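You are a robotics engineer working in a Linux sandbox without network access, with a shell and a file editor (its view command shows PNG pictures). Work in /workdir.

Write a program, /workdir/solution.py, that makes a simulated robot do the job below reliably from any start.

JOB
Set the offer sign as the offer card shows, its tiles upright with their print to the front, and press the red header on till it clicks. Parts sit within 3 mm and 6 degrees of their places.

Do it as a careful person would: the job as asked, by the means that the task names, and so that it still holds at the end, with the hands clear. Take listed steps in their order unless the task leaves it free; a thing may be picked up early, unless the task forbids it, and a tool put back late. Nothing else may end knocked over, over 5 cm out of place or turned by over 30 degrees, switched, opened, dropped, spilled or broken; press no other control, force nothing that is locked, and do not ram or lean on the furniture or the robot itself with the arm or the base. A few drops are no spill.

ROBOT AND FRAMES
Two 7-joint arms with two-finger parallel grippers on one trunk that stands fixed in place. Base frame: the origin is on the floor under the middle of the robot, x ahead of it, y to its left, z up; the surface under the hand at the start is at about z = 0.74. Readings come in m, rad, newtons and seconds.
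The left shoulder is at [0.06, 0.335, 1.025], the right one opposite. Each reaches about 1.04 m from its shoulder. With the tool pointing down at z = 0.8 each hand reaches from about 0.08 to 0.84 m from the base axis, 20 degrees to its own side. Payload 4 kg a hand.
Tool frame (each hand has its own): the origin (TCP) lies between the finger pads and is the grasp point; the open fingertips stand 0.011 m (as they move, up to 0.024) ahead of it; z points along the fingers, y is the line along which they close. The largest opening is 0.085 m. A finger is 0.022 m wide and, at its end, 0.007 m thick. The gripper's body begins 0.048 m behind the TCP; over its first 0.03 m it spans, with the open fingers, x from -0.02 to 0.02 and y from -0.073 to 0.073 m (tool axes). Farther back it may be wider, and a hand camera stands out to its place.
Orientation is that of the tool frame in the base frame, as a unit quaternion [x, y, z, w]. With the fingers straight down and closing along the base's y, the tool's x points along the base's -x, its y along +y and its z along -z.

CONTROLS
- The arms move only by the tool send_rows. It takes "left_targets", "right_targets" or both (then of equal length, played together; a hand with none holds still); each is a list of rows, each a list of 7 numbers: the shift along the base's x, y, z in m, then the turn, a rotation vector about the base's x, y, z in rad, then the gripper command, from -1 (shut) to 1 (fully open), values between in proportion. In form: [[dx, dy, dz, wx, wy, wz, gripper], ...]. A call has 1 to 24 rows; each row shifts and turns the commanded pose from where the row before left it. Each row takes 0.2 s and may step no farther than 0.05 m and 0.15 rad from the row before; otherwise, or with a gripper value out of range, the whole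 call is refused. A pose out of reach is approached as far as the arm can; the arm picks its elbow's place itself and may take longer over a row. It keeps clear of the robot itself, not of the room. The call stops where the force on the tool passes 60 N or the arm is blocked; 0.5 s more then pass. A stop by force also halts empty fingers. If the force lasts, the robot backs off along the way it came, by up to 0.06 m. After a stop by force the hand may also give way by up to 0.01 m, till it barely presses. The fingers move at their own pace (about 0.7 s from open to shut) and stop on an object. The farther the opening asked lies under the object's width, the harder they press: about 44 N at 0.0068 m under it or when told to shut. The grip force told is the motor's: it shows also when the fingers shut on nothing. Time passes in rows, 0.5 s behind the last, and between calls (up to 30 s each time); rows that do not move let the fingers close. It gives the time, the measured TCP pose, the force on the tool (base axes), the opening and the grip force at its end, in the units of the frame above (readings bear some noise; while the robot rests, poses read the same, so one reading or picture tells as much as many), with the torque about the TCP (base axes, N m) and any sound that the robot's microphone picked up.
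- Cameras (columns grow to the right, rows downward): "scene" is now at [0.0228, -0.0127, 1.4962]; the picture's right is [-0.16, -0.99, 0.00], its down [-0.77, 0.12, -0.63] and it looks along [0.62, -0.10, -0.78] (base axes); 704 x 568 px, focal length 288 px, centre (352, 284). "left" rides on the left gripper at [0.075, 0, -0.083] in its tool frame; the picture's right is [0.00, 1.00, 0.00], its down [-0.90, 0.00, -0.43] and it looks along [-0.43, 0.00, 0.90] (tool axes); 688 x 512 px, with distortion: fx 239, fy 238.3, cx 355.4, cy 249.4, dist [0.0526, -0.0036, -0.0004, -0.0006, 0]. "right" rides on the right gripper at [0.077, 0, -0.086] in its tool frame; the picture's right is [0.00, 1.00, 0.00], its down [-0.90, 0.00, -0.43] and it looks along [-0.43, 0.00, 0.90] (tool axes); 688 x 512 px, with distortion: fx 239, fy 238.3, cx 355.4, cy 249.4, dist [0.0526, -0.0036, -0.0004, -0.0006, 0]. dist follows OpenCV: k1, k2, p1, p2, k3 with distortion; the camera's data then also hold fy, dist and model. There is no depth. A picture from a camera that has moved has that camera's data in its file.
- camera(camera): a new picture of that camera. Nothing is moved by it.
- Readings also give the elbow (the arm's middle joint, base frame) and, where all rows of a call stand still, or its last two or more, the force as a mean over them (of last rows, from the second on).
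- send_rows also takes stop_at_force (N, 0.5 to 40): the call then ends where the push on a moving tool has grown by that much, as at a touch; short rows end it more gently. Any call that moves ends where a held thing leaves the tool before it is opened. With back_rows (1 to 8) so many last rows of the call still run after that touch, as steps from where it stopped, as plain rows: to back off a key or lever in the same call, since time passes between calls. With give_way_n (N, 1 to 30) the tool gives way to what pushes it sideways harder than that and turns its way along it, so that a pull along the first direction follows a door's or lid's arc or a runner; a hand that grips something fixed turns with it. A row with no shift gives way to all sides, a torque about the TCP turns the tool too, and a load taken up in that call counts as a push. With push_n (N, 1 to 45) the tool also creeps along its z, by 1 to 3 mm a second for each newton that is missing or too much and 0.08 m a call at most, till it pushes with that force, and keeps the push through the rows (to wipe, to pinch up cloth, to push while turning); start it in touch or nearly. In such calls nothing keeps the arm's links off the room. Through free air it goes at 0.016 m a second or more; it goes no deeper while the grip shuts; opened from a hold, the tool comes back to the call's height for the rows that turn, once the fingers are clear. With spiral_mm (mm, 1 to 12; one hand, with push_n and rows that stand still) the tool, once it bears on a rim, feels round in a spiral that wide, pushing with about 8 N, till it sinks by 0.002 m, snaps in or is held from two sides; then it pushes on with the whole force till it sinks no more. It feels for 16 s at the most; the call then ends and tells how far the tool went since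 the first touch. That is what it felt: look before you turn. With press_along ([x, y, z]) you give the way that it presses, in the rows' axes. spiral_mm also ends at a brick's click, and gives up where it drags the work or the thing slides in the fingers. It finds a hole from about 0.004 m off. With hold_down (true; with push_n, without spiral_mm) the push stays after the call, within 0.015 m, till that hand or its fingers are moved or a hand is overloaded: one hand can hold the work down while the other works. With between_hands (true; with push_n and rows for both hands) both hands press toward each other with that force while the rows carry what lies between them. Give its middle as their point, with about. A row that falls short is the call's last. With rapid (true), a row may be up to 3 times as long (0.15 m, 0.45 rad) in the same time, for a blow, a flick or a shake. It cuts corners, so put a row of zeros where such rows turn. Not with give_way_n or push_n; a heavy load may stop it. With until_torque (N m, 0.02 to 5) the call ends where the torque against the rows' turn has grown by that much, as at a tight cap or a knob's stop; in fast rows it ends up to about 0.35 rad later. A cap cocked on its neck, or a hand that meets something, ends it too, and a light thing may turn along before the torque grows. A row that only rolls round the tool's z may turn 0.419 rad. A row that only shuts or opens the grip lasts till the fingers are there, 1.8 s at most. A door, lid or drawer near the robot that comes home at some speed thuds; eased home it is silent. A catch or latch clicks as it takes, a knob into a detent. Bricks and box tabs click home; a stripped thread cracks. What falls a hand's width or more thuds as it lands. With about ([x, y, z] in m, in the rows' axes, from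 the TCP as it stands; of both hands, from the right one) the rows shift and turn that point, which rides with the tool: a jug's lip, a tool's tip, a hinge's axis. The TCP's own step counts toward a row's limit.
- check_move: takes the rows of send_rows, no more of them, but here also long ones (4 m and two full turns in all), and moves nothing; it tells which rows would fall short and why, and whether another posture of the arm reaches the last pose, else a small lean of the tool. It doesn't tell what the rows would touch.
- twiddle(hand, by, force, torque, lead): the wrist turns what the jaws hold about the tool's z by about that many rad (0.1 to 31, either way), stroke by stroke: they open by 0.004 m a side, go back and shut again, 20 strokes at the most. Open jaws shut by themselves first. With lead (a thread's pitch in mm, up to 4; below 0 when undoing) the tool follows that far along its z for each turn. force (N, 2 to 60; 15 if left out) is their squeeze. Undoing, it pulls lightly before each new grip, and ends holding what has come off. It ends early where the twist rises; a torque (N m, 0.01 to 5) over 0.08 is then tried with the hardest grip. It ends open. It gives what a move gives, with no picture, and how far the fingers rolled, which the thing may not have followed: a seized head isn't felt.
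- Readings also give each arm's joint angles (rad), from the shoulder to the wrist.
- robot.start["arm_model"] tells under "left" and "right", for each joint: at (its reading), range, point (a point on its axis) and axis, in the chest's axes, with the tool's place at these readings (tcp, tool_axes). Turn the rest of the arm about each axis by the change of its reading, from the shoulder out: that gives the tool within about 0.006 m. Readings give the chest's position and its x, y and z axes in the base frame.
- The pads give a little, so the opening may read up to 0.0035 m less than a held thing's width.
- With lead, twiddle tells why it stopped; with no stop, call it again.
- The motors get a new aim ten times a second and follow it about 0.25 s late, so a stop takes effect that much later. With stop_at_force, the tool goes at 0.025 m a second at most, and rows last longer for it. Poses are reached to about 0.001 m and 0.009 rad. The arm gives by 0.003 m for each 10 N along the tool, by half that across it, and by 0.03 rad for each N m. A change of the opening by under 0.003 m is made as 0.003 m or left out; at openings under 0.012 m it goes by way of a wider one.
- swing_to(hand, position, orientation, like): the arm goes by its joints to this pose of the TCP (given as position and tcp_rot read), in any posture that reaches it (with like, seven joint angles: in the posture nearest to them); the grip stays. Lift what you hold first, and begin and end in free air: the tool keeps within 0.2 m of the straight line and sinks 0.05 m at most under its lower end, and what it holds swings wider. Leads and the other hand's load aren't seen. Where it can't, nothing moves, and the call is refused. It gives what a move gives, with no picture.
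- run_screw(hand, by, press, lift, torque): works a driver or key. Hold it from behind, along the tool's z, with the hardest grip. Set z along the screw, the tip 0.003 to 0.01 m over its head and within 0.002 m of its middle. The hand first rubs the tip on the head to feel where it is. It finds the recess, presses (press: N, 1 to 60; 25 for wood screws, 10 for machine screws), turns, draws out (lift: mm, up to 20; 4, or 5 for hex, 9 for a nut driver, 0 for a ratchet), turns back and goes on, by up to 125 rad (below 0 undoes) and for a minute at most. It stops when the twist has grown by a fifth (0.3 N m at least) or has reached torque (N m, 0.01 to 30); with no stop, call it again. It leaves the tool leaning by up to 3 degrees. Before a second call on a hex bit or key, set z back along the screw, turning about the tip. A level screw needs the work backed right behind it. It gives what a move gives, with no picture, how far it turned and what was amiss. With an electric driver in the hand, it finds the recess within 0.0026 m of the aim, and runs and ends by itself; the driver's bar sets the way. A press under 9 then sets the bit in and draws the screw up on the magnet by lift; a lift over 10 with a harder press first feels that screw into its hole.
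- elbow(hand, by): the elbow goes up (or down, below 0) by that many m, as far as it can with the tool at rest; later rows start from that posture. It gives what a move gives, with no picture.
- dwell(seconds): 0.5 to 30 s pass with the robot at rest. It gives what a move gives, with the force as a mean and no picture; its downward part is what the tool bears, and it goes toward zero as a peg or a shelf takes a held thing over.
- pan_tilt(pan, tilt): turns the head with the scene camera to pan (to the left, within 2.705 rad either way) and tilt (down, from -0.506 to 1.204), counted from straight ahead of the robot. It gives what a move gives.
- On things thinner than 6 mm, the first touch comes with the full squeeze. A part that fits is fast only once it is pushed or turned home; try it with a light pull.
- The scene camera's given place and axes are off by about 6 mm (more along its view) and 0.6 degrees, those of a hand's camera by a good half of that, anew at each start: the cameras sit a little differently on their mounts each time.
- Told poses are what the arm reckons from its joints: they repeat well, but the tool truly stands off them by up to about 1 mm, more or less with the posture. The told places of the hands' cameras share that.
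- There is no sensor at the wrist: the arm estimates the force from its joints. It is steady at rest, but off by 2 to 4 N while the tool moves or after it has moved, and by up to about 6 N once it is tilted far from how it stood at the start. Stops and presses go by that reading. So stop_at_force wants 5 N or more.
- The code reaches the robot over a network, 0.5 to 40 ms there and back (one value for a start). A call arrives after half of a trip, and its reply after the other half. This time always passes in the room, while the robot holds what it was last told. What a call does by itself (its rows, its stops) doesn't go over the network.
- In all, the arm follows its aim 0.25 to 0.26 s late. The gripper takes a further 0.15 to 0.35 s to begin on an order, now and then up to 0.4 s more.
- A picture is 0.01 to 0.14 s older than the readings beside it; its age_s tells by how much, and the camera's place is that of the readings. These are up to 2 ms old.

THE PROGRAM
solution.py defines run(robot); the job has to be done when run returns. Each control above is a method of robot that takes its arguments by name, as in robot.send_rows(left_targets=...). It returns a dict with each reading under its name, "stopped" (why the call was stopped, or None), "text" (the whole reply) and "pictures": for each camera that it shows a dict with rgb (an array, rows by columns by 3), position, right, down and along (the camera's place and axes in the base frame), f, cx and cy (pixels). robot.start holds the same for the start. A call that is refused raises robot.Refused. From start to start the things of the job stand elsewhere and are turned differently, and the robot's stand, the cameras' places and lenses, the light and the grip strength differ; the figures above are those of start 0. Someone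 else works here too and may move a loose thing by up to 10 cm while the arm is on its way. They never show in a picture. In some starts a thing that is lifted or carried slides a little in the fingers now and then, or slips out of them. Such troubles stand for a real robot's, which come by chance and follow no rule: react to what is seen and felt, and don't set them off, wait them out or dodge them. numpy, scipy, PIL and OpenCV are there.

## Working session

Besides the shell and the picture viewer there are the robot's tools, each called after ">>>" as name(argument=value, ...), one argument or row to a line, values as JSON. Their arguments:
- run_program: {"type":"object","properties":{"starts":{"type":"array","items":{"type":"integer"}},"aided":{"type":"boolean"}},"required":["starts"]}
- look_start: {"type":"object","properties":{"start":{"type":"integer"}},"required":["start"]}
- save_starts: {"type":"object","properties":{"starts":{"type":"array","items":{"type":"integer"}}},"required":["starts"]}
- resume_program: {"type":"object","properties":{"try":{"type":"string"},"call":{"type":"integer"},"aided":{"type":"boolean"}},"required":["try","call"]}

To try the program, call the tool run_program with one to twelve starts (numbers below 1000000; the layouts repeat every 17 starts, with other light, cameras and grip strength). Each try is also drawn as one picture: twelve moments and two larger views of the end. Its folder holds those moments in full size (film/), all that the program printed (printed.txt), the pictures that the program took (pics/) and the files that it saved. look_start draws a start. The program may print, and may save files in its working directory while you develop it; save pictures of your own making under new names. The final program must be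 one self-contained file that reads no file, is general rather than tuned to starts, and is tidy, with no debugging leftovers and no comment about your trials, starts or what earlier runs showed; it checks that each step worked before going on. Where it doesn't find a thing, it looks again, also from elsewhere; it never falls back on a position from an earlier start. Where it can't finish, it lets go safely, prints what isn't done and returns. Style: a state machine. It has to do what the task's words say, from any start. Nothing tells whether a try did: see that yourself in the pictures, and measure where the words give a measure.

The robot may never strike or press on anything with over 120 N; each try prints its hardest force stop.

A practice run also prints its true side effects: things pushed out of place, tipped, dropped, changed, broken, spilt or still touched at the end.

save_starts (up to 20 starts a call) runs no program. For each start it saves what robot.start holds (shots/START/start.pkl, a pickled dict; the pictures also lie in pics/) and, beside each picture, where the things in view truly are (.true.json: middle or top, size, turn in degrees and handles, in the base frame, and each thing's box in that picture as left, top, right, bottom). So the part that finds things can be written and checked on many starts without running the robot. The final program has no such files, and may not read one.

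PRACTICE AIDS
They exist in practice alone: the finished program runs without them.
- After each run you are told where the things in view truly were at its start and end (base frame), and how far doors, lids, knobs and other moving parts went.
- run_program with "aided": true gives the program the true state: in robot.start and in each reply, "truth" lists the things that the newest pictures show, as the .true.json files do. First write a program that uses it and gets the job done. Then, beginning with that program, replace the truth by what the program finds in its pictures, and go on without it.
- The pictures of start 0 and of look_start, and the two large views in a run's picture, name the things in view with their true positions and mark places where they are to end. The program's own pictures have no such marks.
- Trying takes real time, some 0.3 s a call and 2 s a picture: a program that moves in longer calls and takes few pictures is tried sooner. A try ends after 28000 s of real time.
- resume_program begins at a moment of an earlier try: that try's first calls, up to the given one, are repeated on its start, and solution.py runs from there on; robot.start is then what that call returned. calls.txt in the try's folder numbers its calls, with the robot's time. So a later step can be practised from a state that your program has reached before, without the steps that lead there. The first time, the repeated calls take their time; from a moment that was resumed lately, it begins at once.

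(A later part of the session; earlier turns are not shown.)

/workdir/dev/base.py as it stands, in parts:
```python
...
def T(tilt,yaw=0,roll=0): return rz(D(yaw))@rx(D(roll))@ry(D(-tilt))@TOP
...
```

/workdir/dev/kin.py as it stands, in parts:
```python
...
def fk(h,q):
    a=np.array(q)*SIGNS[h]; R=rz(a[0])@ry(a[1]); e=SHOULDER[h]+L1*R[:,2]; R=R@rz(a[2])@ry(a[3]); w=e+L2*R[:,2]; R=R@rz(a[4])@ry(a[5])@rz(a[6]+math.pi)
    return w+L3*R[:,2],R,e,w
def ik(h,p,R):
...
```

View /workdir/pics/a.png

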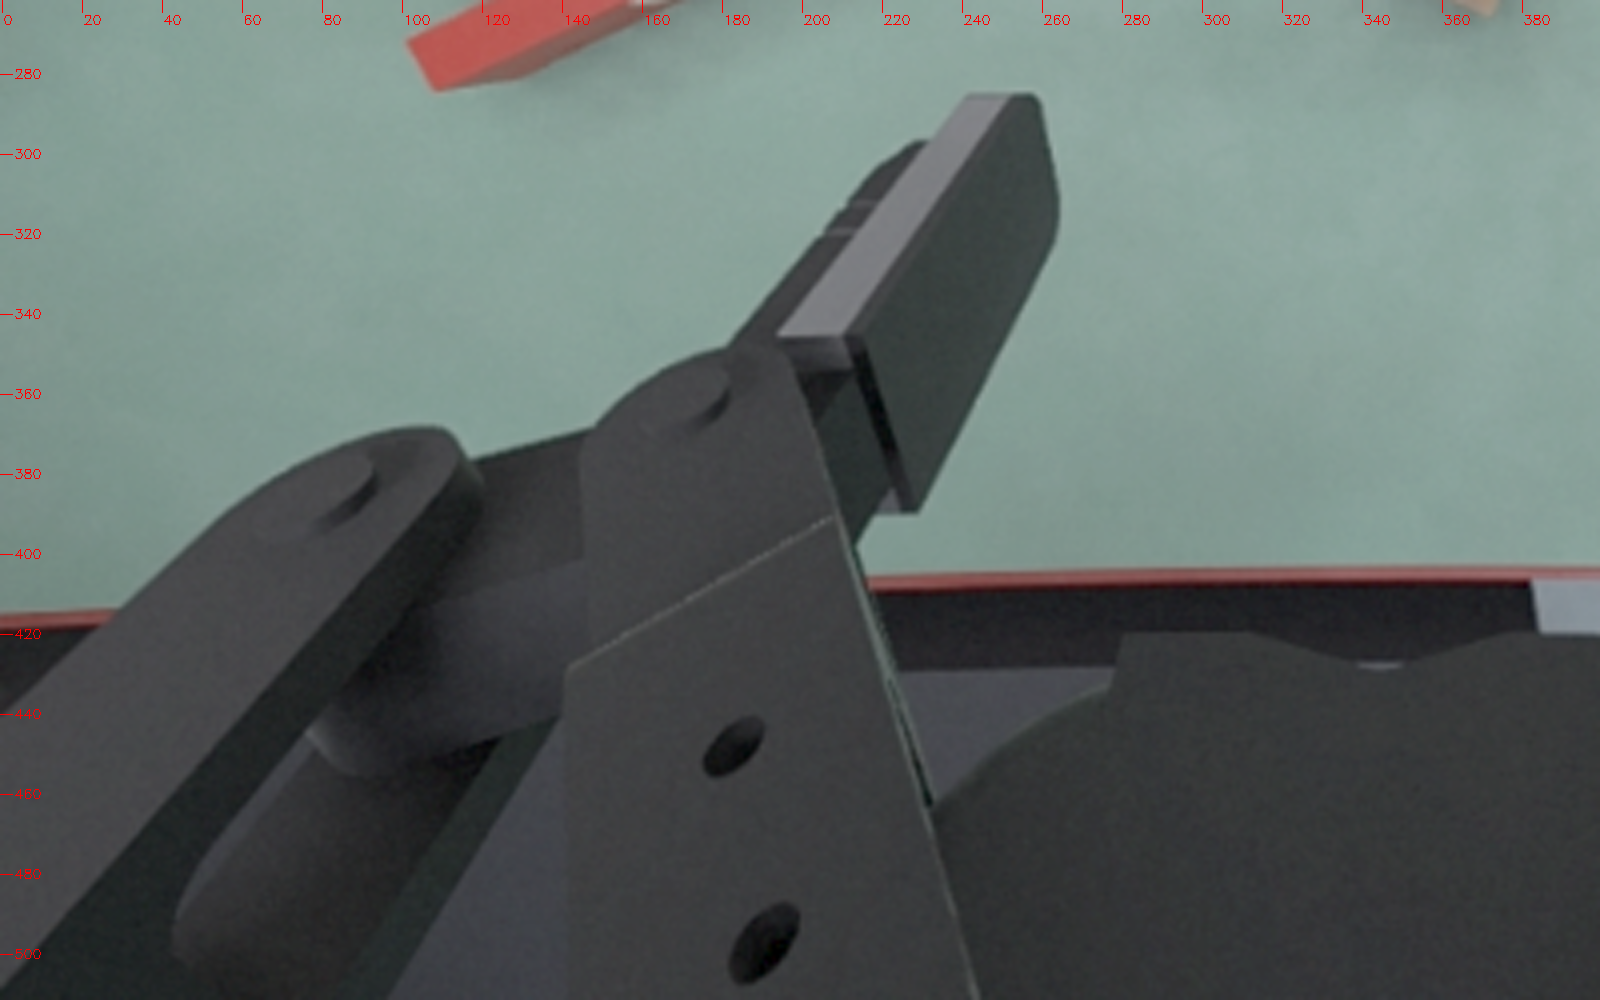

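View /workdir/pics/b.png

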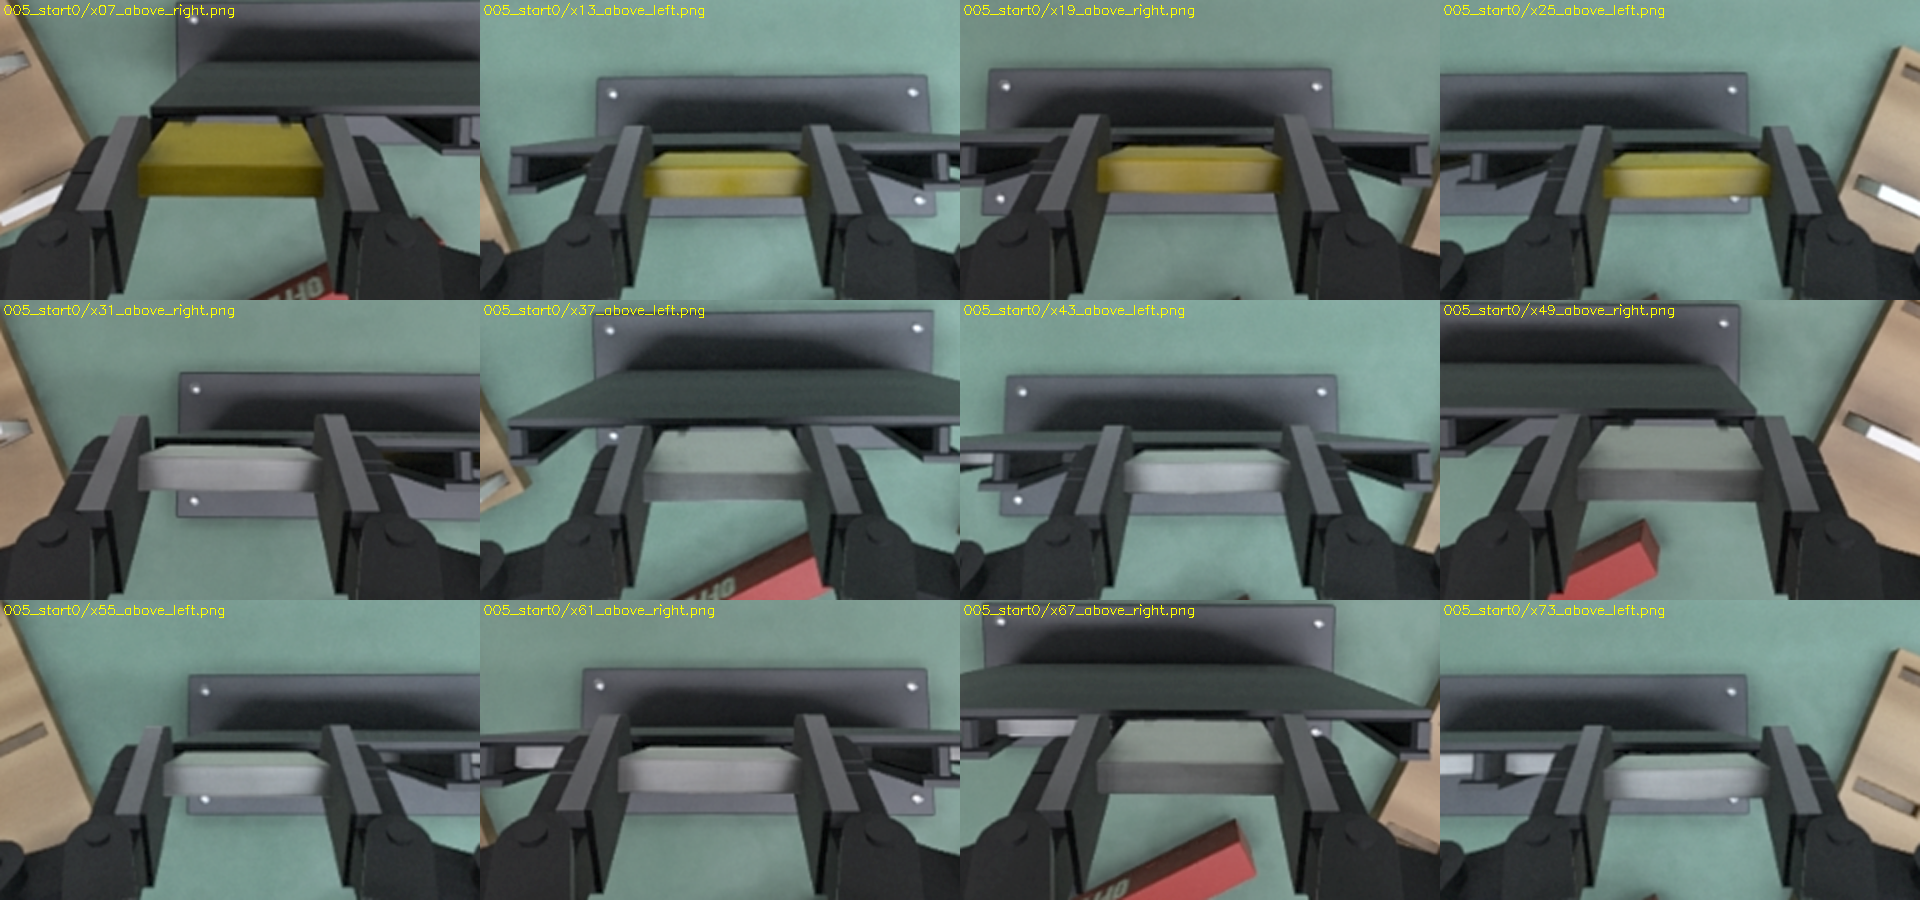

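```bash
cd /workdir; grep -B2 -A2 REFUSED runs/005_start0/printed.txt | cut -c1-230; python3 - <<'EOF'
import re,ast
exec(open('dev/base.py').read()); exec(open('dev/kin.py').read())
np.set_printoptions(precision=2,suppress=True)
q0=np.array([-0.668, 0.194, -0.396, 2.012, -0.787, 0.543, 1.335])
for c,tilt in (([0.605,-0.386],32),([0.576,-0.449],32),([.634,-.322],32),([.528,-.351],20),([.557,-.287],20)):
    R=T(tilt,-24); p=np.array([*c,.769+.087])-R@[0,0,.01]; q=ik('right',p,R)
    P=np.array([fk('right',q0+(q-q0)*k)[0] for k in np.linspace(0,1,30)]); d=P[-1]-P[0]; t=np.clip((P-P[0])@d/(d@d),0,1)
    print(q,np.linalg.norm(P-P[0]-t[:,None]*d,axis=1).max(),P[:,2].min()-p[2])
EOF
grep swing runs/005_start0/printed.txt | cut -c1-200 | head -14
```

```text
move right [ 0.6002 -0.3838  0.9945] -> [ 0.5994 -0.3841  0.9941] ang 0.0017 F [1.1, -0.1, -0.9] gap 0.0439 None [] t 82.4 1.7
look right held_right 0.8
REFUSED it found no way there; nothing moved
move right [ 0.6654 -0.1354  0.9715] -> [ 0.6658 -0.1367  0.9724] ang 0.0077 F [1.2, -0.2, -1.3] gap 0.0439 None [] t 85.1 2.6
move right [ 0.6654 -0.1354  0.9715] -> [ 0.6652 -0.1358  0.9712] ang 0.0053 F [2.8, -0.3, -1.0] gap 0.0439 None [] t 85.8 0.8
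--
move right [ 0.5712 -0.4468  0.9945] -> [ 0.5704 -0.4457  0.9943] ang 0.003 F [1.3, 0.4, 0.0] gap 0.0439 None [] t 139.7 1.7
look right held_right 0.6
REFUSED it found no way there; nothing moved
move right [ 0.6654 -0.0329  0.9715] -> [ 0.6652 -0.0352  0.9721] ang 0.0053 F [2.2, 0.1, -1.2] gap 0.0439 None [] t 143.3 3.5
move right [ 0.6654 -0.0329  0.9715] -> [ 0.666  -0.032   0.9712] ang 0.0049 F [0.8, -1.1, -0.4] gap 0.0439 None [] t 144.8 1.3
[-0.31  0.58 -0.48  2.01 -1.68 -0.49  1.38] 0.07033638328934175 0.0
[-0.6   0.58 -0.65  2.1  -1.53 -0.48  1.38] 0.058909809440110816 0.0
[-0.03  0.61 -0.3   1.89  1.26  0.5  -1.7 ] 0.0739775487114983 0.0
[-0.22  0.46 -0.38  2.05  0.8   0.47 -1.21] 0.030418610387187798 -1.1102230246251565e-16
[ 0.22  0.5  -0.    1.93  0.46  0.47 -1.03] 0.022718324117312543 -2.220446049250313e-16
swing left [0.48 0.3  1.1 ] err [-0.3  0.5 -0.4] 0.0051 like [ 2.26  0.07  2.22  1.82 -0.04  0.93 -0.03] got [2.101, 0.131, 2.196, 1.841, -0.169, 0.949, 0.141] low 1.09 None dt 7.9 5.3
swing right [ 0.48 -0.4   1.1 ] err [-0.3  0.   0.1] 0.0041 like [-2.17  0.06 -2.    1.8  -0.03  0.93  0.19] got [-2.044, -0.01, -1.747, 1.777, -0.161, 0.949, 0.361] low 1.095 None dt 6.6 4.4
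swing right [ 0.496 -0.413  0.865] err [-0.1  0.4 -0.2] 0.0033 like [-0.56  0.45 -0.59  2.14  0.95  0.45 -1.19] got [-0.534, 0.459, -0.552, 2.124, 0.939, 0.443, -1.176] low 0.865 None dt 5.2 3.6
swing right [ 0.667 -0.033  1.004] err [0.4 0.5 0.2] 0.0031 like [ 0.53  0.7   0.    1.03  0.2   1.11 -0.6 ] got [0.536, 0.707, 0.005, 1.021, 0.194, 1.119, -0.593] low 0.992 None dt 4.2 4.3
swing right [ 0.55 -0.35  1.02] err [0.1 0.  0.5] 0.0041 like [-0.67  0.18 -0.4   2.02 -0.78  0.54  1.33] got [-0.686, 0.195, -0.415, 2.009, -0.777, 0.543, 1.33] low 0.992 None dt 6.3 4.3
swing left [0.56  0.153 0.864] err [0.3 0.2 0. ] 0.0045 like [ 0.72  0.6   0.15  1.88  0.85  0.53 -1.76] got [0.738, 0.593, 0.185, 1.888, 0.836, 0.515, -1.744] low 0.864 None dt 6.1 4.3
swing left [ 0.665 -0.084  1.003] err [ 0.5 -0.   0.2] 0.0051 like [ 0.75  0.78 -0.    0.98  0.44  1.01 -0.92] got [0.757, 0.78, 0.01, 0.979, 0.44, 0.998, -0.922] low 0.994 None dt 3.3 3.4
swing left [0.55 0.2  1.02] err [-0.4  0.5  0.3] 0.0052 like [ 1.02  0.24  1.05  2.06 -1.07  0.51  1.23] got [0.988, 0.185, 0.984, 2.08, -0.979, 0.471, 1.157] low 0.982 None dt 6.7 4.7
swing right [ 0.6   -0.384  0.864] err [-0.5  0.2 -0.1] 0.0042 like [-0.31  0.58 -0.48  2.01 -1.68 -0.49  1.38] got [-0.283, 0.583, -0.436, 2.004, -1.676, -0.466, 1.374] low 0.864 None dt 3.7 2.4
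swing right [ 0.55 -0.35  1.02] err [ 0.1 -0.3 -0.4] 0.0033 like [-0.67  0.18 -0.4   2.02 -0.78  0.54  1.33] got [-0.621, 0.19, -0.34, 2.012, -0.806, 0.552, 1.358] low 0.987 None dt 5.5 3.6
swing left [0.607 0.253 0.864] err [ 0.   0.1 -0.2] 0.0048 like [ 0.35  0.59  0.    1.9   1.04  0.45 -1.69] got [0.346, 0.585, -0.005, 1.894, 1.025, 0.457, -1.677] low 0.864 None dt 9.0 5.7
swing left [ 0.665 -0.187  1.003] err [0.2 0.  0. ] 0.0049 like [ 0.86  1.06  0.    0.4   0.43  1.32 -0.89] got [0.862, 1.052, 0.003, 0.415, 0.426, 1.307, -0.895] low 0.993 None dt 4.1 4.1
swing left [0.55 0.2  1.02] err [0.1 0.4 0.2] 0.0054 like [ 1.02  0.24  1.05  2.06 -1.07  0.51  1.23] got [0.99, 0.185, 0.983, 2.08, -0.977, 0.468, 1.154] low 0.99 None dt 6.7 4.3
swing right [ 0.571 -0.447  0.864] err [ 0.3  0.1 -0.4] 0.0027 like [-0.6   0.58 -0.65  2.1  -1.53 -0.48  1.38] got [-0.56, 0.581, -0.581, 2.079, -1.531, -0.45, 1.384] low 0.864 None dt 3.6 2.3
```

```bash
cd /workdir; ls -la . dev runs; cat dev/base.py; cat dev/kin.py
```

```text
.:
total 36
drwxr-xr-x  7 agent agent 4096 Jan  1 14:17 .
drwxr-xr-x 22 root  root  4096 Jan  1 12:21 ..
drwxr-xr-x  2 agent agent 4096 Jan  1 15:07 dev
drwxr-xr-x  2 agent agent 4096 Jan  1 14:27 pics
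drwxr-xr-x  6 agent agent 4096 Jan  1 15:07 runs
drwxr-xr-x 19 agent agent 4096 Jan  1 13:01 shots
-rw-r--r--  1 agent agent 5970 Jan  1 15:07 solution.py
drwxr-xr-x  3 agent agent 4096 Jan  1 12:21 start0

dev:
total 56
drwxr-xr-x 2 agent agent 4096 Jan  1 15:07 .
drwxr-xr-x 7 agent agent 4096 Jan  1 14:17 ..
-rw-r--r-- 1 agent agent 1760 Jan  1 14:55 ba.npy
-rw-r--r-- 1 agent agent 6474 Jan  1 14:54 ba.py
-rw-r--r-- 1 agent agent 2132 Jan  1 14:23 base.py
-rw-r--r-- 1 agent agent 1009 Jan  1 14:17 e1.py
-rw-r--r-- 1 agent agent 1675 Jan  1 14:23 e2.py
-rw-r--r-- 1 agent agent 1719 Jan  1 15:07 e3.py
-rw-r--r-- 1 agent agent 1504 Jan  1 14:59 fr_all.py
-rw-r--r-- 1 agent agent 2655 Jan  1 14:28 geo.py
-rw-r--r-- 1 agent agent 2119 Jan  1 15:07 kin.py
-rw-r--r-- 1 agent agent  834 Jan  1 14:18 sheet.py
-rw-r--r-- 1 agent agent 1214 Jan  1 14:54 tri.py

runs:
total 32
drwxr-xr-x 6 agent agent  4096 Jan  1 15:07 .
drwxr-xr-x 7 agent agent  4096 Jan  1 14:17 ..
drwxr-xr-x 3 agent agent  4096 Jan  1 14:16 002_start6
drwxr-xr-x 4 agent agent  4096 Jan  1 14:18 003_start0
drwxr-xr-x 4 agent agent  4096 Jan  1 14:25 004_start5
drwxr-xr-x 4 agent agent 12288 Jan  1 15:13 005_start0
import math, time, pickle
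import numpy as np, cv2
from scipy.spatial.transform import Rotation as Rot
DOWN = np.array([[-1.,0,0],[0,1,0],[0,0,-1]])
def rz(a): return Rot.from_rotvec([0,0,a]).as_matrix()
def ry(a): return Rot.from_rotvec([0,a,0]).as_matrix()
def rx(a): return Rot.from_rotvec([a,0,0]).as_matrix()
D=math.radians
class Bot:
    def __init__(s, robot):
        s.r=robot; s.last=robot.start; s.g={'left':1.,'right':1.}; s.n=0
    def pose(s,h):
        return np.array(s.last[h+'_position']), Rot.from_quat(s.last[h+'_tcp_rot']).as_matrix()
    def move(s,h,p=None,R=None,g=None,step=0.04,turn=0.12,**kw):
        p0,R0=s.pose(h)
        p=p0 if p is None else np.array(p,float); R=R0 if R is None else R
        if g is not None: s.g[h]=g
        d=p-p0; w=Rot.from_matrix(R@R0.T).as_rotvec()
        n=max(1,math.ceil(np.linalg.norm(d)/step),math.ceil(np.linalg.norm(w)/turn))
        rows=[[*(d/n),*(w/n),s.g[h]] for _ in range(n)]
        while rows:
            t=time.time()
            s.last=s.r.send_rows(**{h+'_targets':[[float(x) for x in r] for r in rows[:24]]},**kw); rows=rows[24:]
            p1,R1=s.pose(h)
            print('move',h,np.round(p,4),'->',p1,'ang',round(float(np.linalg.norm(Rot.from_matrix(R@R1.T).as_rotvec())),4),'F',s.last[h+'_force'],'gap',s.last[h+'_finger_gap'],s.last['stopped'],list(s.last.get('pictures',{})),'t',s.last['time'],round(time.time()-t,1))
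            if s.last['stopped']: break
        return s.last
    def look(s,c,name):
        t=time.time()
        r=s.r.camera(camera=c); pic=r['pictures'][c]
        s.n+=1
        cv2.imwrite(f'x{s.n:02d}_{name}.png',pic['rgb'][:,:,::-1])
        pickle.dump({'pic':dict(pic),'last':{k:v for k,v in s.last.items() if k!='pictures'}},open(f'x{s.n:02d}_{name}.pkl','wb'))
        print('look',c,name,round(time.time()-t,1))
        return pic
TOP=rz(math.pi)@DOWN
def T(tilt,yaw=0,roll=0): return rz(D(yaw))@rx(D(roll))@ry(D(-tilt))@TOP
def flip(b):
    rows={}
    for h,sg in (('left',1),('right',-1)):
        rows[h+'_targets']=[[0,0,0,0,0,sg*math.pi/8,1.]]*8
    b.last=b.r.send_rows(**rows)
    print(b.last['text'])
SHOULDER={'left':np.array([.06,.33,1.025]),'right':np.array([.06,-.33,1.025])}
SIGNS={'left':np.array([-1,1,1,1,1,1,1]),'right':np.array([1,1,-1,1,-1,1,-1])}
LIM=np.array([3.05,2.2,3.05,2.53,3.05,2.04,3.05])
L1,L2,L3=.4208,.3144,.3095
def fk(h,q):
    a=np.array(q)*SIGNS[h]; R=rz(a[0])@ry(a[1]); e=SHOULDER[h]+L1*R[:,2]; R=R@rz(a[2])@ry(a[3]); w=e+L2*R[:,2]; R=R@rz(a[4])@ry(a[5])@rz(a[6]+math.pi)
    return w+L3*R[:,2],R,e,w
def ik(h,p,R):
    w=np.array(p)-L3*R[:,2]; v=w-SHOULDER[h]; d=np.linalg.norm(v)
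    if not .25<d<.73: return None
    v/=d; up=np.array([0,0,1.])-v*v[2]; up/=np.linalg.norm(up); side=np.cross(up,v)
    a=(L1**2-L2**2+d*d)/(2*d); r=math.sqrt(L1**2-a*a); best=None
    for sw in np.radians(np.arange(-50,51,5)):
        e=SHOULDER[h]+a*v+r*(math.cos(sw)*up+math.sin(sw)*side); u=(e-SHOULDER[h])/L1; f=(w-e)/L2
        q1,q2=math.atan2(u[1],u[0]),math.acos(u[2]); M=rz(q1)@ry(q2); g=M.T@f
        q3,q4=math.atan2(g[1],g[0]),math.acos(g[2]); M=M@rz(q3)@ry(q4); N=M.T@R@rz(math.pi)
        for s in (1,-1):
            q5=math.atan2(s*N[1,2],s*N[0,2]); q6=s*math.acos(np.clip(N[2,2],-1,1)); q7=math.atan2(s*N[2,1],-s*N[2,0])
            q=np.array([q1,q2,q3,q4,q5,q6,q7])
            c=sw**2+8*max(0,.45-abs(q6))+.03*(q5**2+q7**2)+10*np.maximum(0,np.abs(q)-LIM+.3)[[0,1,2,4,5,6]].sum()+(30*max(0,e[1]-.38) if h=='left' else 0)
            if best is None or c<best[0]: best=(c,q*SIGNS[h])
    return best[1]
def swing(b,h,p,R):
    q=ik(h,p,R); t=time.time(); t0=b.last['time']; q0=np.array(b.last[h+'_joint angles'])
    low=min(fk(h,q0+(q-q0)*k)[0][2] for k in np.linspace(0,1,12))
    try: b.last=b.r.swing_to(hand=h,position=[float(x) for x in p],orientation=[float(x) for x in Rot.from_matrix(R).as_quat()],like=[float(x) for x in q])
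    except b.r.Refused as e: print('REFUSED',e); return
    p1,R1=b.pose(h)
    print('swing',h,np.round(p,3),'err',np.round((p1-p)*1000,1),round(float(np.linalg.norm(Rot.from_matrix(R@R1.T).as_rotvec())),4),'like',np.round(q,2),'got',b.last[h+'_joint angles'],'low',round(low,3),b.last['stopped'],'dt',round(b.last['time']-t0,1),round(time.time()-t,1))
```

```bash
cd /workdir; cat dev/geo.py; cat dev/ba.py; cat dev/fr_all.py; cat dev/e3.py; cat dev/sheet.py
```

```text
import pickle,glob,math,numpy as np,cv2
from scipy.spatial.transform import Rotation as Rot
from scipy.optimize import least_squares
from scipy import ndimage
np.set_printoptions(precision=4,suppress=True,linewidth=200)
def pose(v):
    T=np.eye(4); T[:3,:3]=Rot.from_rotvec(v[3:6]).as_matrix(); T[:3,3]=v[:3]; return T
def ap(T,P): return P@T[:3,:3].T+T[:3,3]
def camT(pic):
    T=np.eye(4); R=np.c_[pic['right'],pic['down'],pic['along']]; u,_,vt=np.linalg.svd(R); T[:3,:3]=u@vt; T[:3,3]=pic['position']; return T
def toolT(r,h):
    T=np.eye(4); T[:3,:3]=Rot.from_quat(r[h+'_tcp_rot']).as_matrix(); T[:3,3]=r[h+'_position']; return T
def proj(pic,Pc):
    z=np.maximum(Pc[...,2],1e-3); x=Pc[...,0]/z; y=Pc[...,1]/z
    if 'dist' in pic:
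        k1,k2,p1,p2,k3=pic['dist']; r=np.minimum(x*x+y*y,6); g=1+k1*r+k2*r*r+k3*r**3
        x,y=x*g+2*p1*x*y+p2*(r+2*x*x), y*g+p1*(r+2*y*y)+2*p2*x*y
    return np.stack([pic['f']*x+pic['cx'],pic.get('fy',pic['f'])*y+pic['cy']],-1)
def rays(pic,uv):
    K=np.array([[pic['f'],0,pic['cx']],[0,pic.get('fy',pic['f']),pic['cy']],[0,0,1]])
    p=cv2.undistortPointsIter(np.array(uv,float).reshape(-1,1,2),K,np.array(pic.get('dist',[0]*5),float),None,None,(3,40,1e-9)).reshape(-1,2)
    return np.c_[p,np.ones(len(p))]
def hidden(P,eye,boxes,shr=0.0003):
    d=eye-P; d[np.abs(d)<1e-9]=1e-9; out=np.zeros(len(P),bool)
    for lo,hi in boxes:
        a=(np.array(lo)+shr-P)/d; b=(np.array(hi)-shr-P)/d
        t0=np.minimum(a,b).max(1); t1=np.maximum(a,b).min(1)
        out|=(t1>np.maximum(t0,0))&(t0<1)
    return out
def search(img,uv,n,rng):
    s=np.arange(-rng-1,rng+1.01,0.25); t=np.c_[-n[:,1],n[:,0]]
    prof=0
    for k in (-1.5,-.5,.5,1.5):
        q=(uv[:,None]+s[None,:,None]*n[:,None]+k*t[:,None]).astype(np.float32)
        prof=prof+cv2.remap(img,q[...,0],q[...,1],cv2.INTER_CUBIC,borderMode=cv2.BORDER_REPLICATE)/4
    g=ndimage.gaussian_filter1d(prof,2.5,axis=1,order=1,mode='nearest')*4
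    m=np.linalg.norm(g,axis=2)
    pk=np.zeros_like(m); pk[:,3:-3]=m[:,3:-3]*((m[:,3:-3]>=m[:,2:-4])&(m[:,3:-3]>m[:,4:-2]))
    i=np.argmax(pk*np.exp(-0.5*(s/(0.7*rng))**2),1); r=np.arange(len(uv)); i=np.clip(i,1,len(s)-2)
    a,b,c=m[r,i-1],m[r,i],m[r,i+1]
    off=s[i]+0.25*np.clip(0.5*(a-c)/np.minimum(a-2*b+c,-1e-9),-1,1)
    return off,pk[r,i]
def gripmask(shape=(512,688)):
    m=np.zeros(shape,np.uint8)
    L=np.array([(235,272),(285,272),(285,335),(258,385),(268,405),(280,390),(355,390),(355,512),(0,512),(0,465),(115,350),(175,335)])
    Rr=L.copy(); Rr[:,0]=2*355-L[:,0]; Rr[:,0]=np.minimum(Rr[:,0],700)
    cv2.fillPoly(m,[L],1); cv2.fillPoly(m,[Rr],1)
    return cv2.dilate(m,np.ones((9,25),np.uint8))
import sys; sys.path.insert(0,'dev')
from geo import *
S0=dict(Wb=.12,Df=.05,Db=.05,tb=.005,Wf=.105,hs=.016,nb=.0085,nf=-.0085,H=.176,Hl=.177,ni=.0055,nl=-.0055,pitch=.051,wl=.007,wo=.095,td=.002,Wi=.100)
def model(s):
    g=type('o',(),s); E=[]; B=[]
    def e(a,b,name): E.append((np.array(a,float),np.array(b,float),name))
    # object: x depth away, y left, z up
    B.append(([-g.Df,-g.Wb,0],[g.Db,g.Wb,g.tb]))
    B.append(([g.nf,-g.Wf,0],[g.nb,g.Wf,g.hs]))
    B.append(([g.ni,-g.Wf,0],[g.nb,g.Wf,g.H]))
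    for k in (-1,0,1):
        B.append(([g.nl,k*g.pitch-g.td,0],[g.ni,k*g.pitch+g.td,g.H])); B.append(([g.nf,k*g.pitch-g.wl,0],[g.nl,k*g.pitch+g.wl,g.Hl]))
        for sg in (-1,1): e([g.nf,k*g.pitch+sg*g.wl,g.hs+.01],[g.nf,k*g.pitch+sg*g.wl,g.Hl-.003],'lip')
        e([g.nf,k*g.pitch-g.wl*.6,g.Hl],[g.nf,k*g.pitch+g.wl*.6,g.Hl],'liptop')
        for sg in (-1,1): e([g.nl*.6,k*g.pitch+sg*g.td,g.H],[g.ni*.6,k*g.pitch+sg*g.td,g.H],'div')
    for sg in (-1,1):
        B.append(([g.nl,min(sg*g.Wi,sg*g.Wf),0],[g.ni,max(sg*g.Wi,sg*g.Wf),g.H])); B.append(([g.nf,min(sg*g.wo,sg*g.Wf),0],[g.nl,max(sg*g.wo,sg*g.Wf),g.Hl]))
        e([g.nf,sg*g.Wf,g.hs],[g.nf,sg*g.Wf,g.Hl-.003],'side'); e([g.nf,sg*g.wo,g.hs+.01],[g.nf,sg*g.wo,g.Hl-.003],'lipo')
        e([g.nl*.7,sg*g.Wf,g.H],[g.ni*.7,sg*g.Wf,g.H],'topside'); e([g.nl*.6,sg*g.Wi,g.H],[g.ni*.6,sg*g.Wi,g.H],'topin')
        e([-g.Df+.003,sg*g.Wb,g.tb],[g.Db-.003,sg*g.Wb,g.tb],'baseside')
    e([g.nb,-g.Wf+.002,g.H],[g.nb,g.Wf-.002,g.H],'backtop')
    e([g.Db,-g.Wb+.003,g.tb],[g.Db,g.Wb-.003,g.tb],'baseback'); e([-g.Df,-g.Wb+.003,0],[-g.Df,g.Wb-.003,0],'basefront0'); e([-g.Df,-g.Wb+.003,g.tb],[-g.Df,g.Wb-.003,g.tb],'basefront1')
    e([g.nf,-g.Wf+.003,g.tb],[g.nf,g.Wf-.003,g.tb],'sillfoot')
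    for k in (-1.5,-.5,.5,1.5):
        e([g.nf,k*g.pitch-.015,g.hs],[g.nf,k*g.pitch+.015,g.hs],'silltop'); e([g.ni,k*g.pitch-.015,g.hs],[g.ni,k*g.pitch+.015,g.hs],'sillback'); e([g.ni,k*g.pitch-.018,g.H-.001],[g.ni,k*g.pitch+.018,g.H-.001],'backin')
    return E,B
views=[]
for run,pat,fi in (('004_start5','x*frame*.pkl',0),('003_start0','x*frame*.pkl',1)):
    for f in sorted(glob.glob(f'runs/{run}/{pat}')):
        d=pickle.load(open(f,'rb')); h='left' if 'left' in f else 'right'
        img=(255*(d['pic']['rgb']/255.)**0.6).astype(np.float32)
        views.append(dict(f=f,pic=d['pic'],T=camT(d['pic']),img=img,cam=(0 if h=='right' else 1) if fi==0 else 2,fr=fi,tool=toolT(d['last'],h)))
GM=gripmask()
free=[k for k in S0 if k not in('nl',)]
def unpack(x):
    s=dict(S0); s.update({k:x[i] for i,k in enumerate(free)}); s['nl']=-s['ni']; n=len(free)
    fr=[pose([*x[n+4*i:n+4*i+3],0,0,x[n+4*i+3]]) for i in range(2)]; n+=8
    dl=[pose(x[n+6*i:n+6*i+6]) for i in range(3)]; n+=18
    return s,fr,dl,x[n:].reshape(-1,6)
if __name__=='__main__':
    # initial from the screws / corners
    x=np.r_[[S0[k] for k in free],[.771,-.058,.74,0.0],[.6665,-.112,.74,0],np.zeros(18),np.zeros(6*len(views))]
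    if len(sys.argv)>1: x=np.load('dev/ba.npy')
    x0=x.copy()
    def draw(x,idx,name,M=None):
        s,fr,dl,pv=unpack(x); E,B=model(s); ims=[]
        for i in idx:
            v=views[i]; C=np.linalg.inv(v['T']@dl[v['cam']]@pose(pv[i]))@fr[v['fr']]
            im=cv2.resize(v['img'][:,:,::-1].astype(np.uint8),None,fx=3,fy=3,interpolation=cv2.INTER_CUBIC); al=[]
            for a,b,_ in E:
                P=a+np.linspace(0,1,max(3,int(np.linalg.norm(b-a)/.003)))[:,None]*(b-a); P=P[~hidden(P,np.linalg.inv(C)[:3,3],B)]
                for u in proj(v['pic'],ap(C,P)): cv2.circle(im,tuple(np.round((u+.5)*3-.5).astype(int)),1,(0,0,255),-1); al.append(u)
            c=np.clip(np.median(al,0)*3,[480,300],[688*3-480,512*3-300]).astype(int); ims.append(im[c[1]-300:c[1]+300,c[0]-480:c[0]+480])
        cv2.imwrite(name,np.vstack([np.hstack(ims[k:k+2]) for k in range(0,len(ims),2)]))
    sched=[(10,0),(7,0),(5,1),(4,1),(3,2),(2.5,2),(2,2),(1.5,2)] if len(sys.argv)==1 else [(2,2),(1.5,2)]
    for rng,lev in sched:
        s,fr,dl,pv=unpack(x); E,B=model(s); M=[]
        for i,v in enumerate(views):
            C=np.linalg.inv(v['T']@dl[v['cam']]@pose(pv[i]))@fr[v['fr']]; eye=np.linalg.inv(C)[:3,3]; ei=[];ts=[]
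            for j,(a,b,nm) in enumerate(E):
                if lev==0 and nm not in('side','baseside','backtop','baseback','basefront0'): continue
                if lev==1 and nm not in('side','baseside','backtop','baseback','basefront0','lip','sillfoot'): continue
                if nm=='basefront1' and eye[0]>-.2: continue
                L=np.linalg.norm(np.diff(proj(v['pic'],ap(C,np.array([a,b]))),axis=0)); k=int(np.clip(L/6,1,25))
                if L<4: continue
                ei+=[j]*k; ts+=list((np.arange(k)+.5)/k)
            ei=np.array(ei); ts=np.array(ts); A=np.array([e[0] for e in E]); Bb=np.array([e[1] for e in E])
            P=A[ei]+ts[:,None]*(Bb-A)[ei]; uv=proj(v['pic'],ap(C,P)); t=proj(v['pic'],ap(C,P+1e-3*(Bb-A)[ei]))-uv; t/=np.linalg.norm(t,axis=1)[:,None]; n=np.c_[-t[:,1],t[:,0]]
            ok=(uv>8).all(1)&(uv<[680,504]).all(1)&~hidden(P,eye,B); ok[ok]=GM[uv[ok,1].astype(int),uv[ok,0].astype(int)]==0
            if ok.sum()<5: M.append(None); continue
            off,st=search(v['img'],uv[ok],n[ok],rng); g=st>3
            M.append((ei[ok][g],ts[ok][g],(uv[ok]+off[:,None]*n[ok])[g],n[ok][g],np.minimum(st[g]/12,1)))
        def res(x,parts=False):
            s,fr,dl,pv=unpack(x); E,B=model(s); A=np.array([e[0] for e in E]); Bb=np.array([e[1] for e in E]); r=[]
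            for i,v in enumerate(views):
                if M[i] is None: continue
                ei,ts,q,n,w=M[i]; C=np.linalg.inv(v['T']@dl[v['cam']]@pose(pv[i]))@fr[v['fr']]
                r.append(((proj(v['pic'],ap(C,A[ei]+ts[:,None]*(Bb-A)[ei]))-q)*n).sum(1)*w)
            if parts: return r
            r=np.concatenate(r); c=rng/4; r=np.sign(r)*c*np.sqrt(np.log1p((r/c)**2))/.5
            nf=len(free)
            return np.r_[r,(pv/np.array([.0004]*3+[.001]*3)).ravel()*(3 if lev<2 else 1),(x[:nf]-[S0[k] for k in free])/(.00005 if lev==0 else .0003 if lev==1 else .002),(x[[nf+2,nf+6]]-.74)/.0005,x[nf+8:nf+26]/np.tile([.004]*3+[.008]*3,3)]
        sol=least_squares(res,x,x_scale=.001,max_nfev=6); x=sol.x
        print(rng,np.median(np.abs(np.concatenate(res(x,True)))),{k:round(float(v)*1000,1) for k,v in unpack(x)[0].items()},x[len(free):len(free)+26],flush=True)
    np.save('dev/ba.npy',x); print(np.std(unpack(x)[3]*1000,0))
    draw(x,[0,1,9,24],'pics/a.png')
import sys; sys.path.insert(0,'dev')
from geo import *
from scipy.optimize import minimize
rng=np.random.default_rng(0)
def pts():
    ins=[];out=[]
    for y in np.linspace(-.1,.1,11):
        ins+=[(.005,y,.172),(-.046,y*1.15,.005)]; out+=[(.016,y,.178),(-.056,y*1.15,0)]
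    for s in (-1,1):
        for z in np.linspace(.1,.17,5): ins.append((0,s*.101,z)); out.append((0,s*.111,z))
        for x in np.linspace(-.045,0,4): ins.append((x,s*.115,.005)); out.append((x,s*.125,.005))
    return np.array(ins),np.array(out)
I,O=pts()
for i in range(17):
    s=pickle.load(open(f'shots/{i}/start.pkl','rb')); pic=s['pictures']['scene']; C=np.linalg.inv(camT(pic))
    g=np.log(cv2.GaussianBlur(pic['rgb'][:,:,1].astype(np.float32),(0,0),1)+20)
    def sc(X):
        c,sn=np.cos(X[:,2:3]),np.sin(X[:,2:3]); v=[]
        for P in (I,O):
            W=np.stack([X[:,:1]+c*P[:,0]-sn*P[:,1],X[:,1:2]+sn*P[:,0]+c*P[:,1],.74+P[:,2]+0*c],-1)
            uv=proj(pic,W@C[:3,:3].T+C[:3,3]); v.append(ndimage.map_coordinates(g,[uv[...,1],uv[...,0]],order=1))
        return np.clip(v[1]-v[0],-.5,.5).mean(1)
    X=np.stack(np.meshgrid(np.arange(.6,.86,.005),np.arange(-.2,.15,.006),np.arange(-.25,.26,.05)),-1).reshape(-1,3)
    x=X[np.argmax(sc(X))]; X=x+rng.uniform(-1,1,(5000,3))*[.005,.006,.05]; v=sc(X); x=X[np.argmax(v)]
    n=np.array([np.cos(x[2]),np.sin(x[2])])
    print(i,x[:2].round(3),round(np.degrees(x[2]),1),round(v.max(),2),'plane dist L,R',[round(float((x[:2]-[.06,y])@n),3) for y in(.335,-.335)])
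def G(w): return w/.0425-1
def run(robot):
    b=Bot(robot)
    th={t['name']:t for t in robot.start['truth']}
    F=np.array([.6707,-.1098,.915])
    swing(b,'left',[.48,.3,1.1],T(25)); swing(b,'right',[.48,-.4,1.1],T(25))
    print(b.last['text'])
    b.look('scene','scene'); b.look('left','over_left'); b.look('right','over_right')
    for h,name,col in (('right','rupee tile',0),('left','figure seven tile',1),('right','figure nine tile',2),('left','stroke tile',3),('right','letter o tile',0),('left','letter n tile',1),('left','letter l tile',2),('right','letter y tile',3),('left','letter d tile',0),('right','letter i tile',1),('right','letter p tile',2),('left','letter s tile',3)):
        t=th[name]; yaw=t['yaw']+90; tilt=20 if t['centre'][0]<.56 else 32
        R=T(tilt,yaw); g=np.array(t['centre'])+[0,0,.017]-R@[0,0,.01]
        swing(b,h,g+[0,0,.07],R); b.move(h,g+[0,0,.05],R,g=G(.06)); b.look(h,'hover_'+h)
        b.move(h,g,R,step=.015); b.look(h,'at_'+h)
        b.move(h,g=-1); print(b.last[h+'_grip_force'])
        b.move(h,g+[0,0,.03],R,step=.01); b.move(h,g+[0,0,.2],R); b.look(h,'held_'+h)
        R=T(tilt,0); s=F+[0,(1.5-col)*.0513,.04]-R@[0,0,.01]
        swing(b,h,s+[0,0,.04],R); b.move(h,s+[0,0,.008],R); b.move(h,s+[0,0,.008],R); b.look(h,'above_'+h)
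        r=b.move(h,s-[0,0,.02],R,step=.005,stop_at_force=8); b.look(h,'in_'+h)
        b.move(h,g=G(.058)); print([l for l in b.last['text'].split('\n') if 'sound' in l or 'hear' in l or 'micro' in l], [k for k in b.last if 'left' not in k and 'right' not in k])
        b.move(h,s+[0,0,.03],R)
        swing(b,h,[.55,.2 if h=='left' else -.35,1.02],T(40,-25 if h=='left' else 25)); b.look(h,'check_'+h)
    b.look('scene','scene')
import sys,cv2,numpy as np
# usage: sheet.py out cols scale gamma [crop x0,y0,x1,y1|-] files...
out=sys.argv[1]; cols=int(sys.argv[2]); sc=float(sys.argv[3]); gm=float(sys.argv[4]); crop=sys.argv[5]; files=sys.argv[6:]
ims=[]
for f in files:
    im=cv2.imread(f)
    if crop!='-':
        x0,y0,x1,y1=map(int,crop.split(',')); im=im[y0:y1,x0:x1]
    im=cv2.resize(im,None,fx=sc,fy=sc,interpolation=cv2.INTER_CUBIC if sc>1 else cv2.INTER_AREA)
    im=(255*(im/255.)**gm).astype(np.uint8)
    cv2.putText(im,'/'.join(f.split('/')[-2:])[-38:],(3,14),0,0.45,(0,255,255),1)
    ims.append(im)
h=max(i.shape[0] for i in ims); w=max(i.shape[1] for i in ims)
rows=(len(ims)+cols-1)//cols
W=np.zeros((rows*h,cols*w,3),np.uint8)
for k,im in enumerate(ims): W[k//cols*h:k//cols*h+im.shape[0],k%cols*w:k%cols*w+im.shape[1]]=im
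cv2.imwrite(out,W)
```

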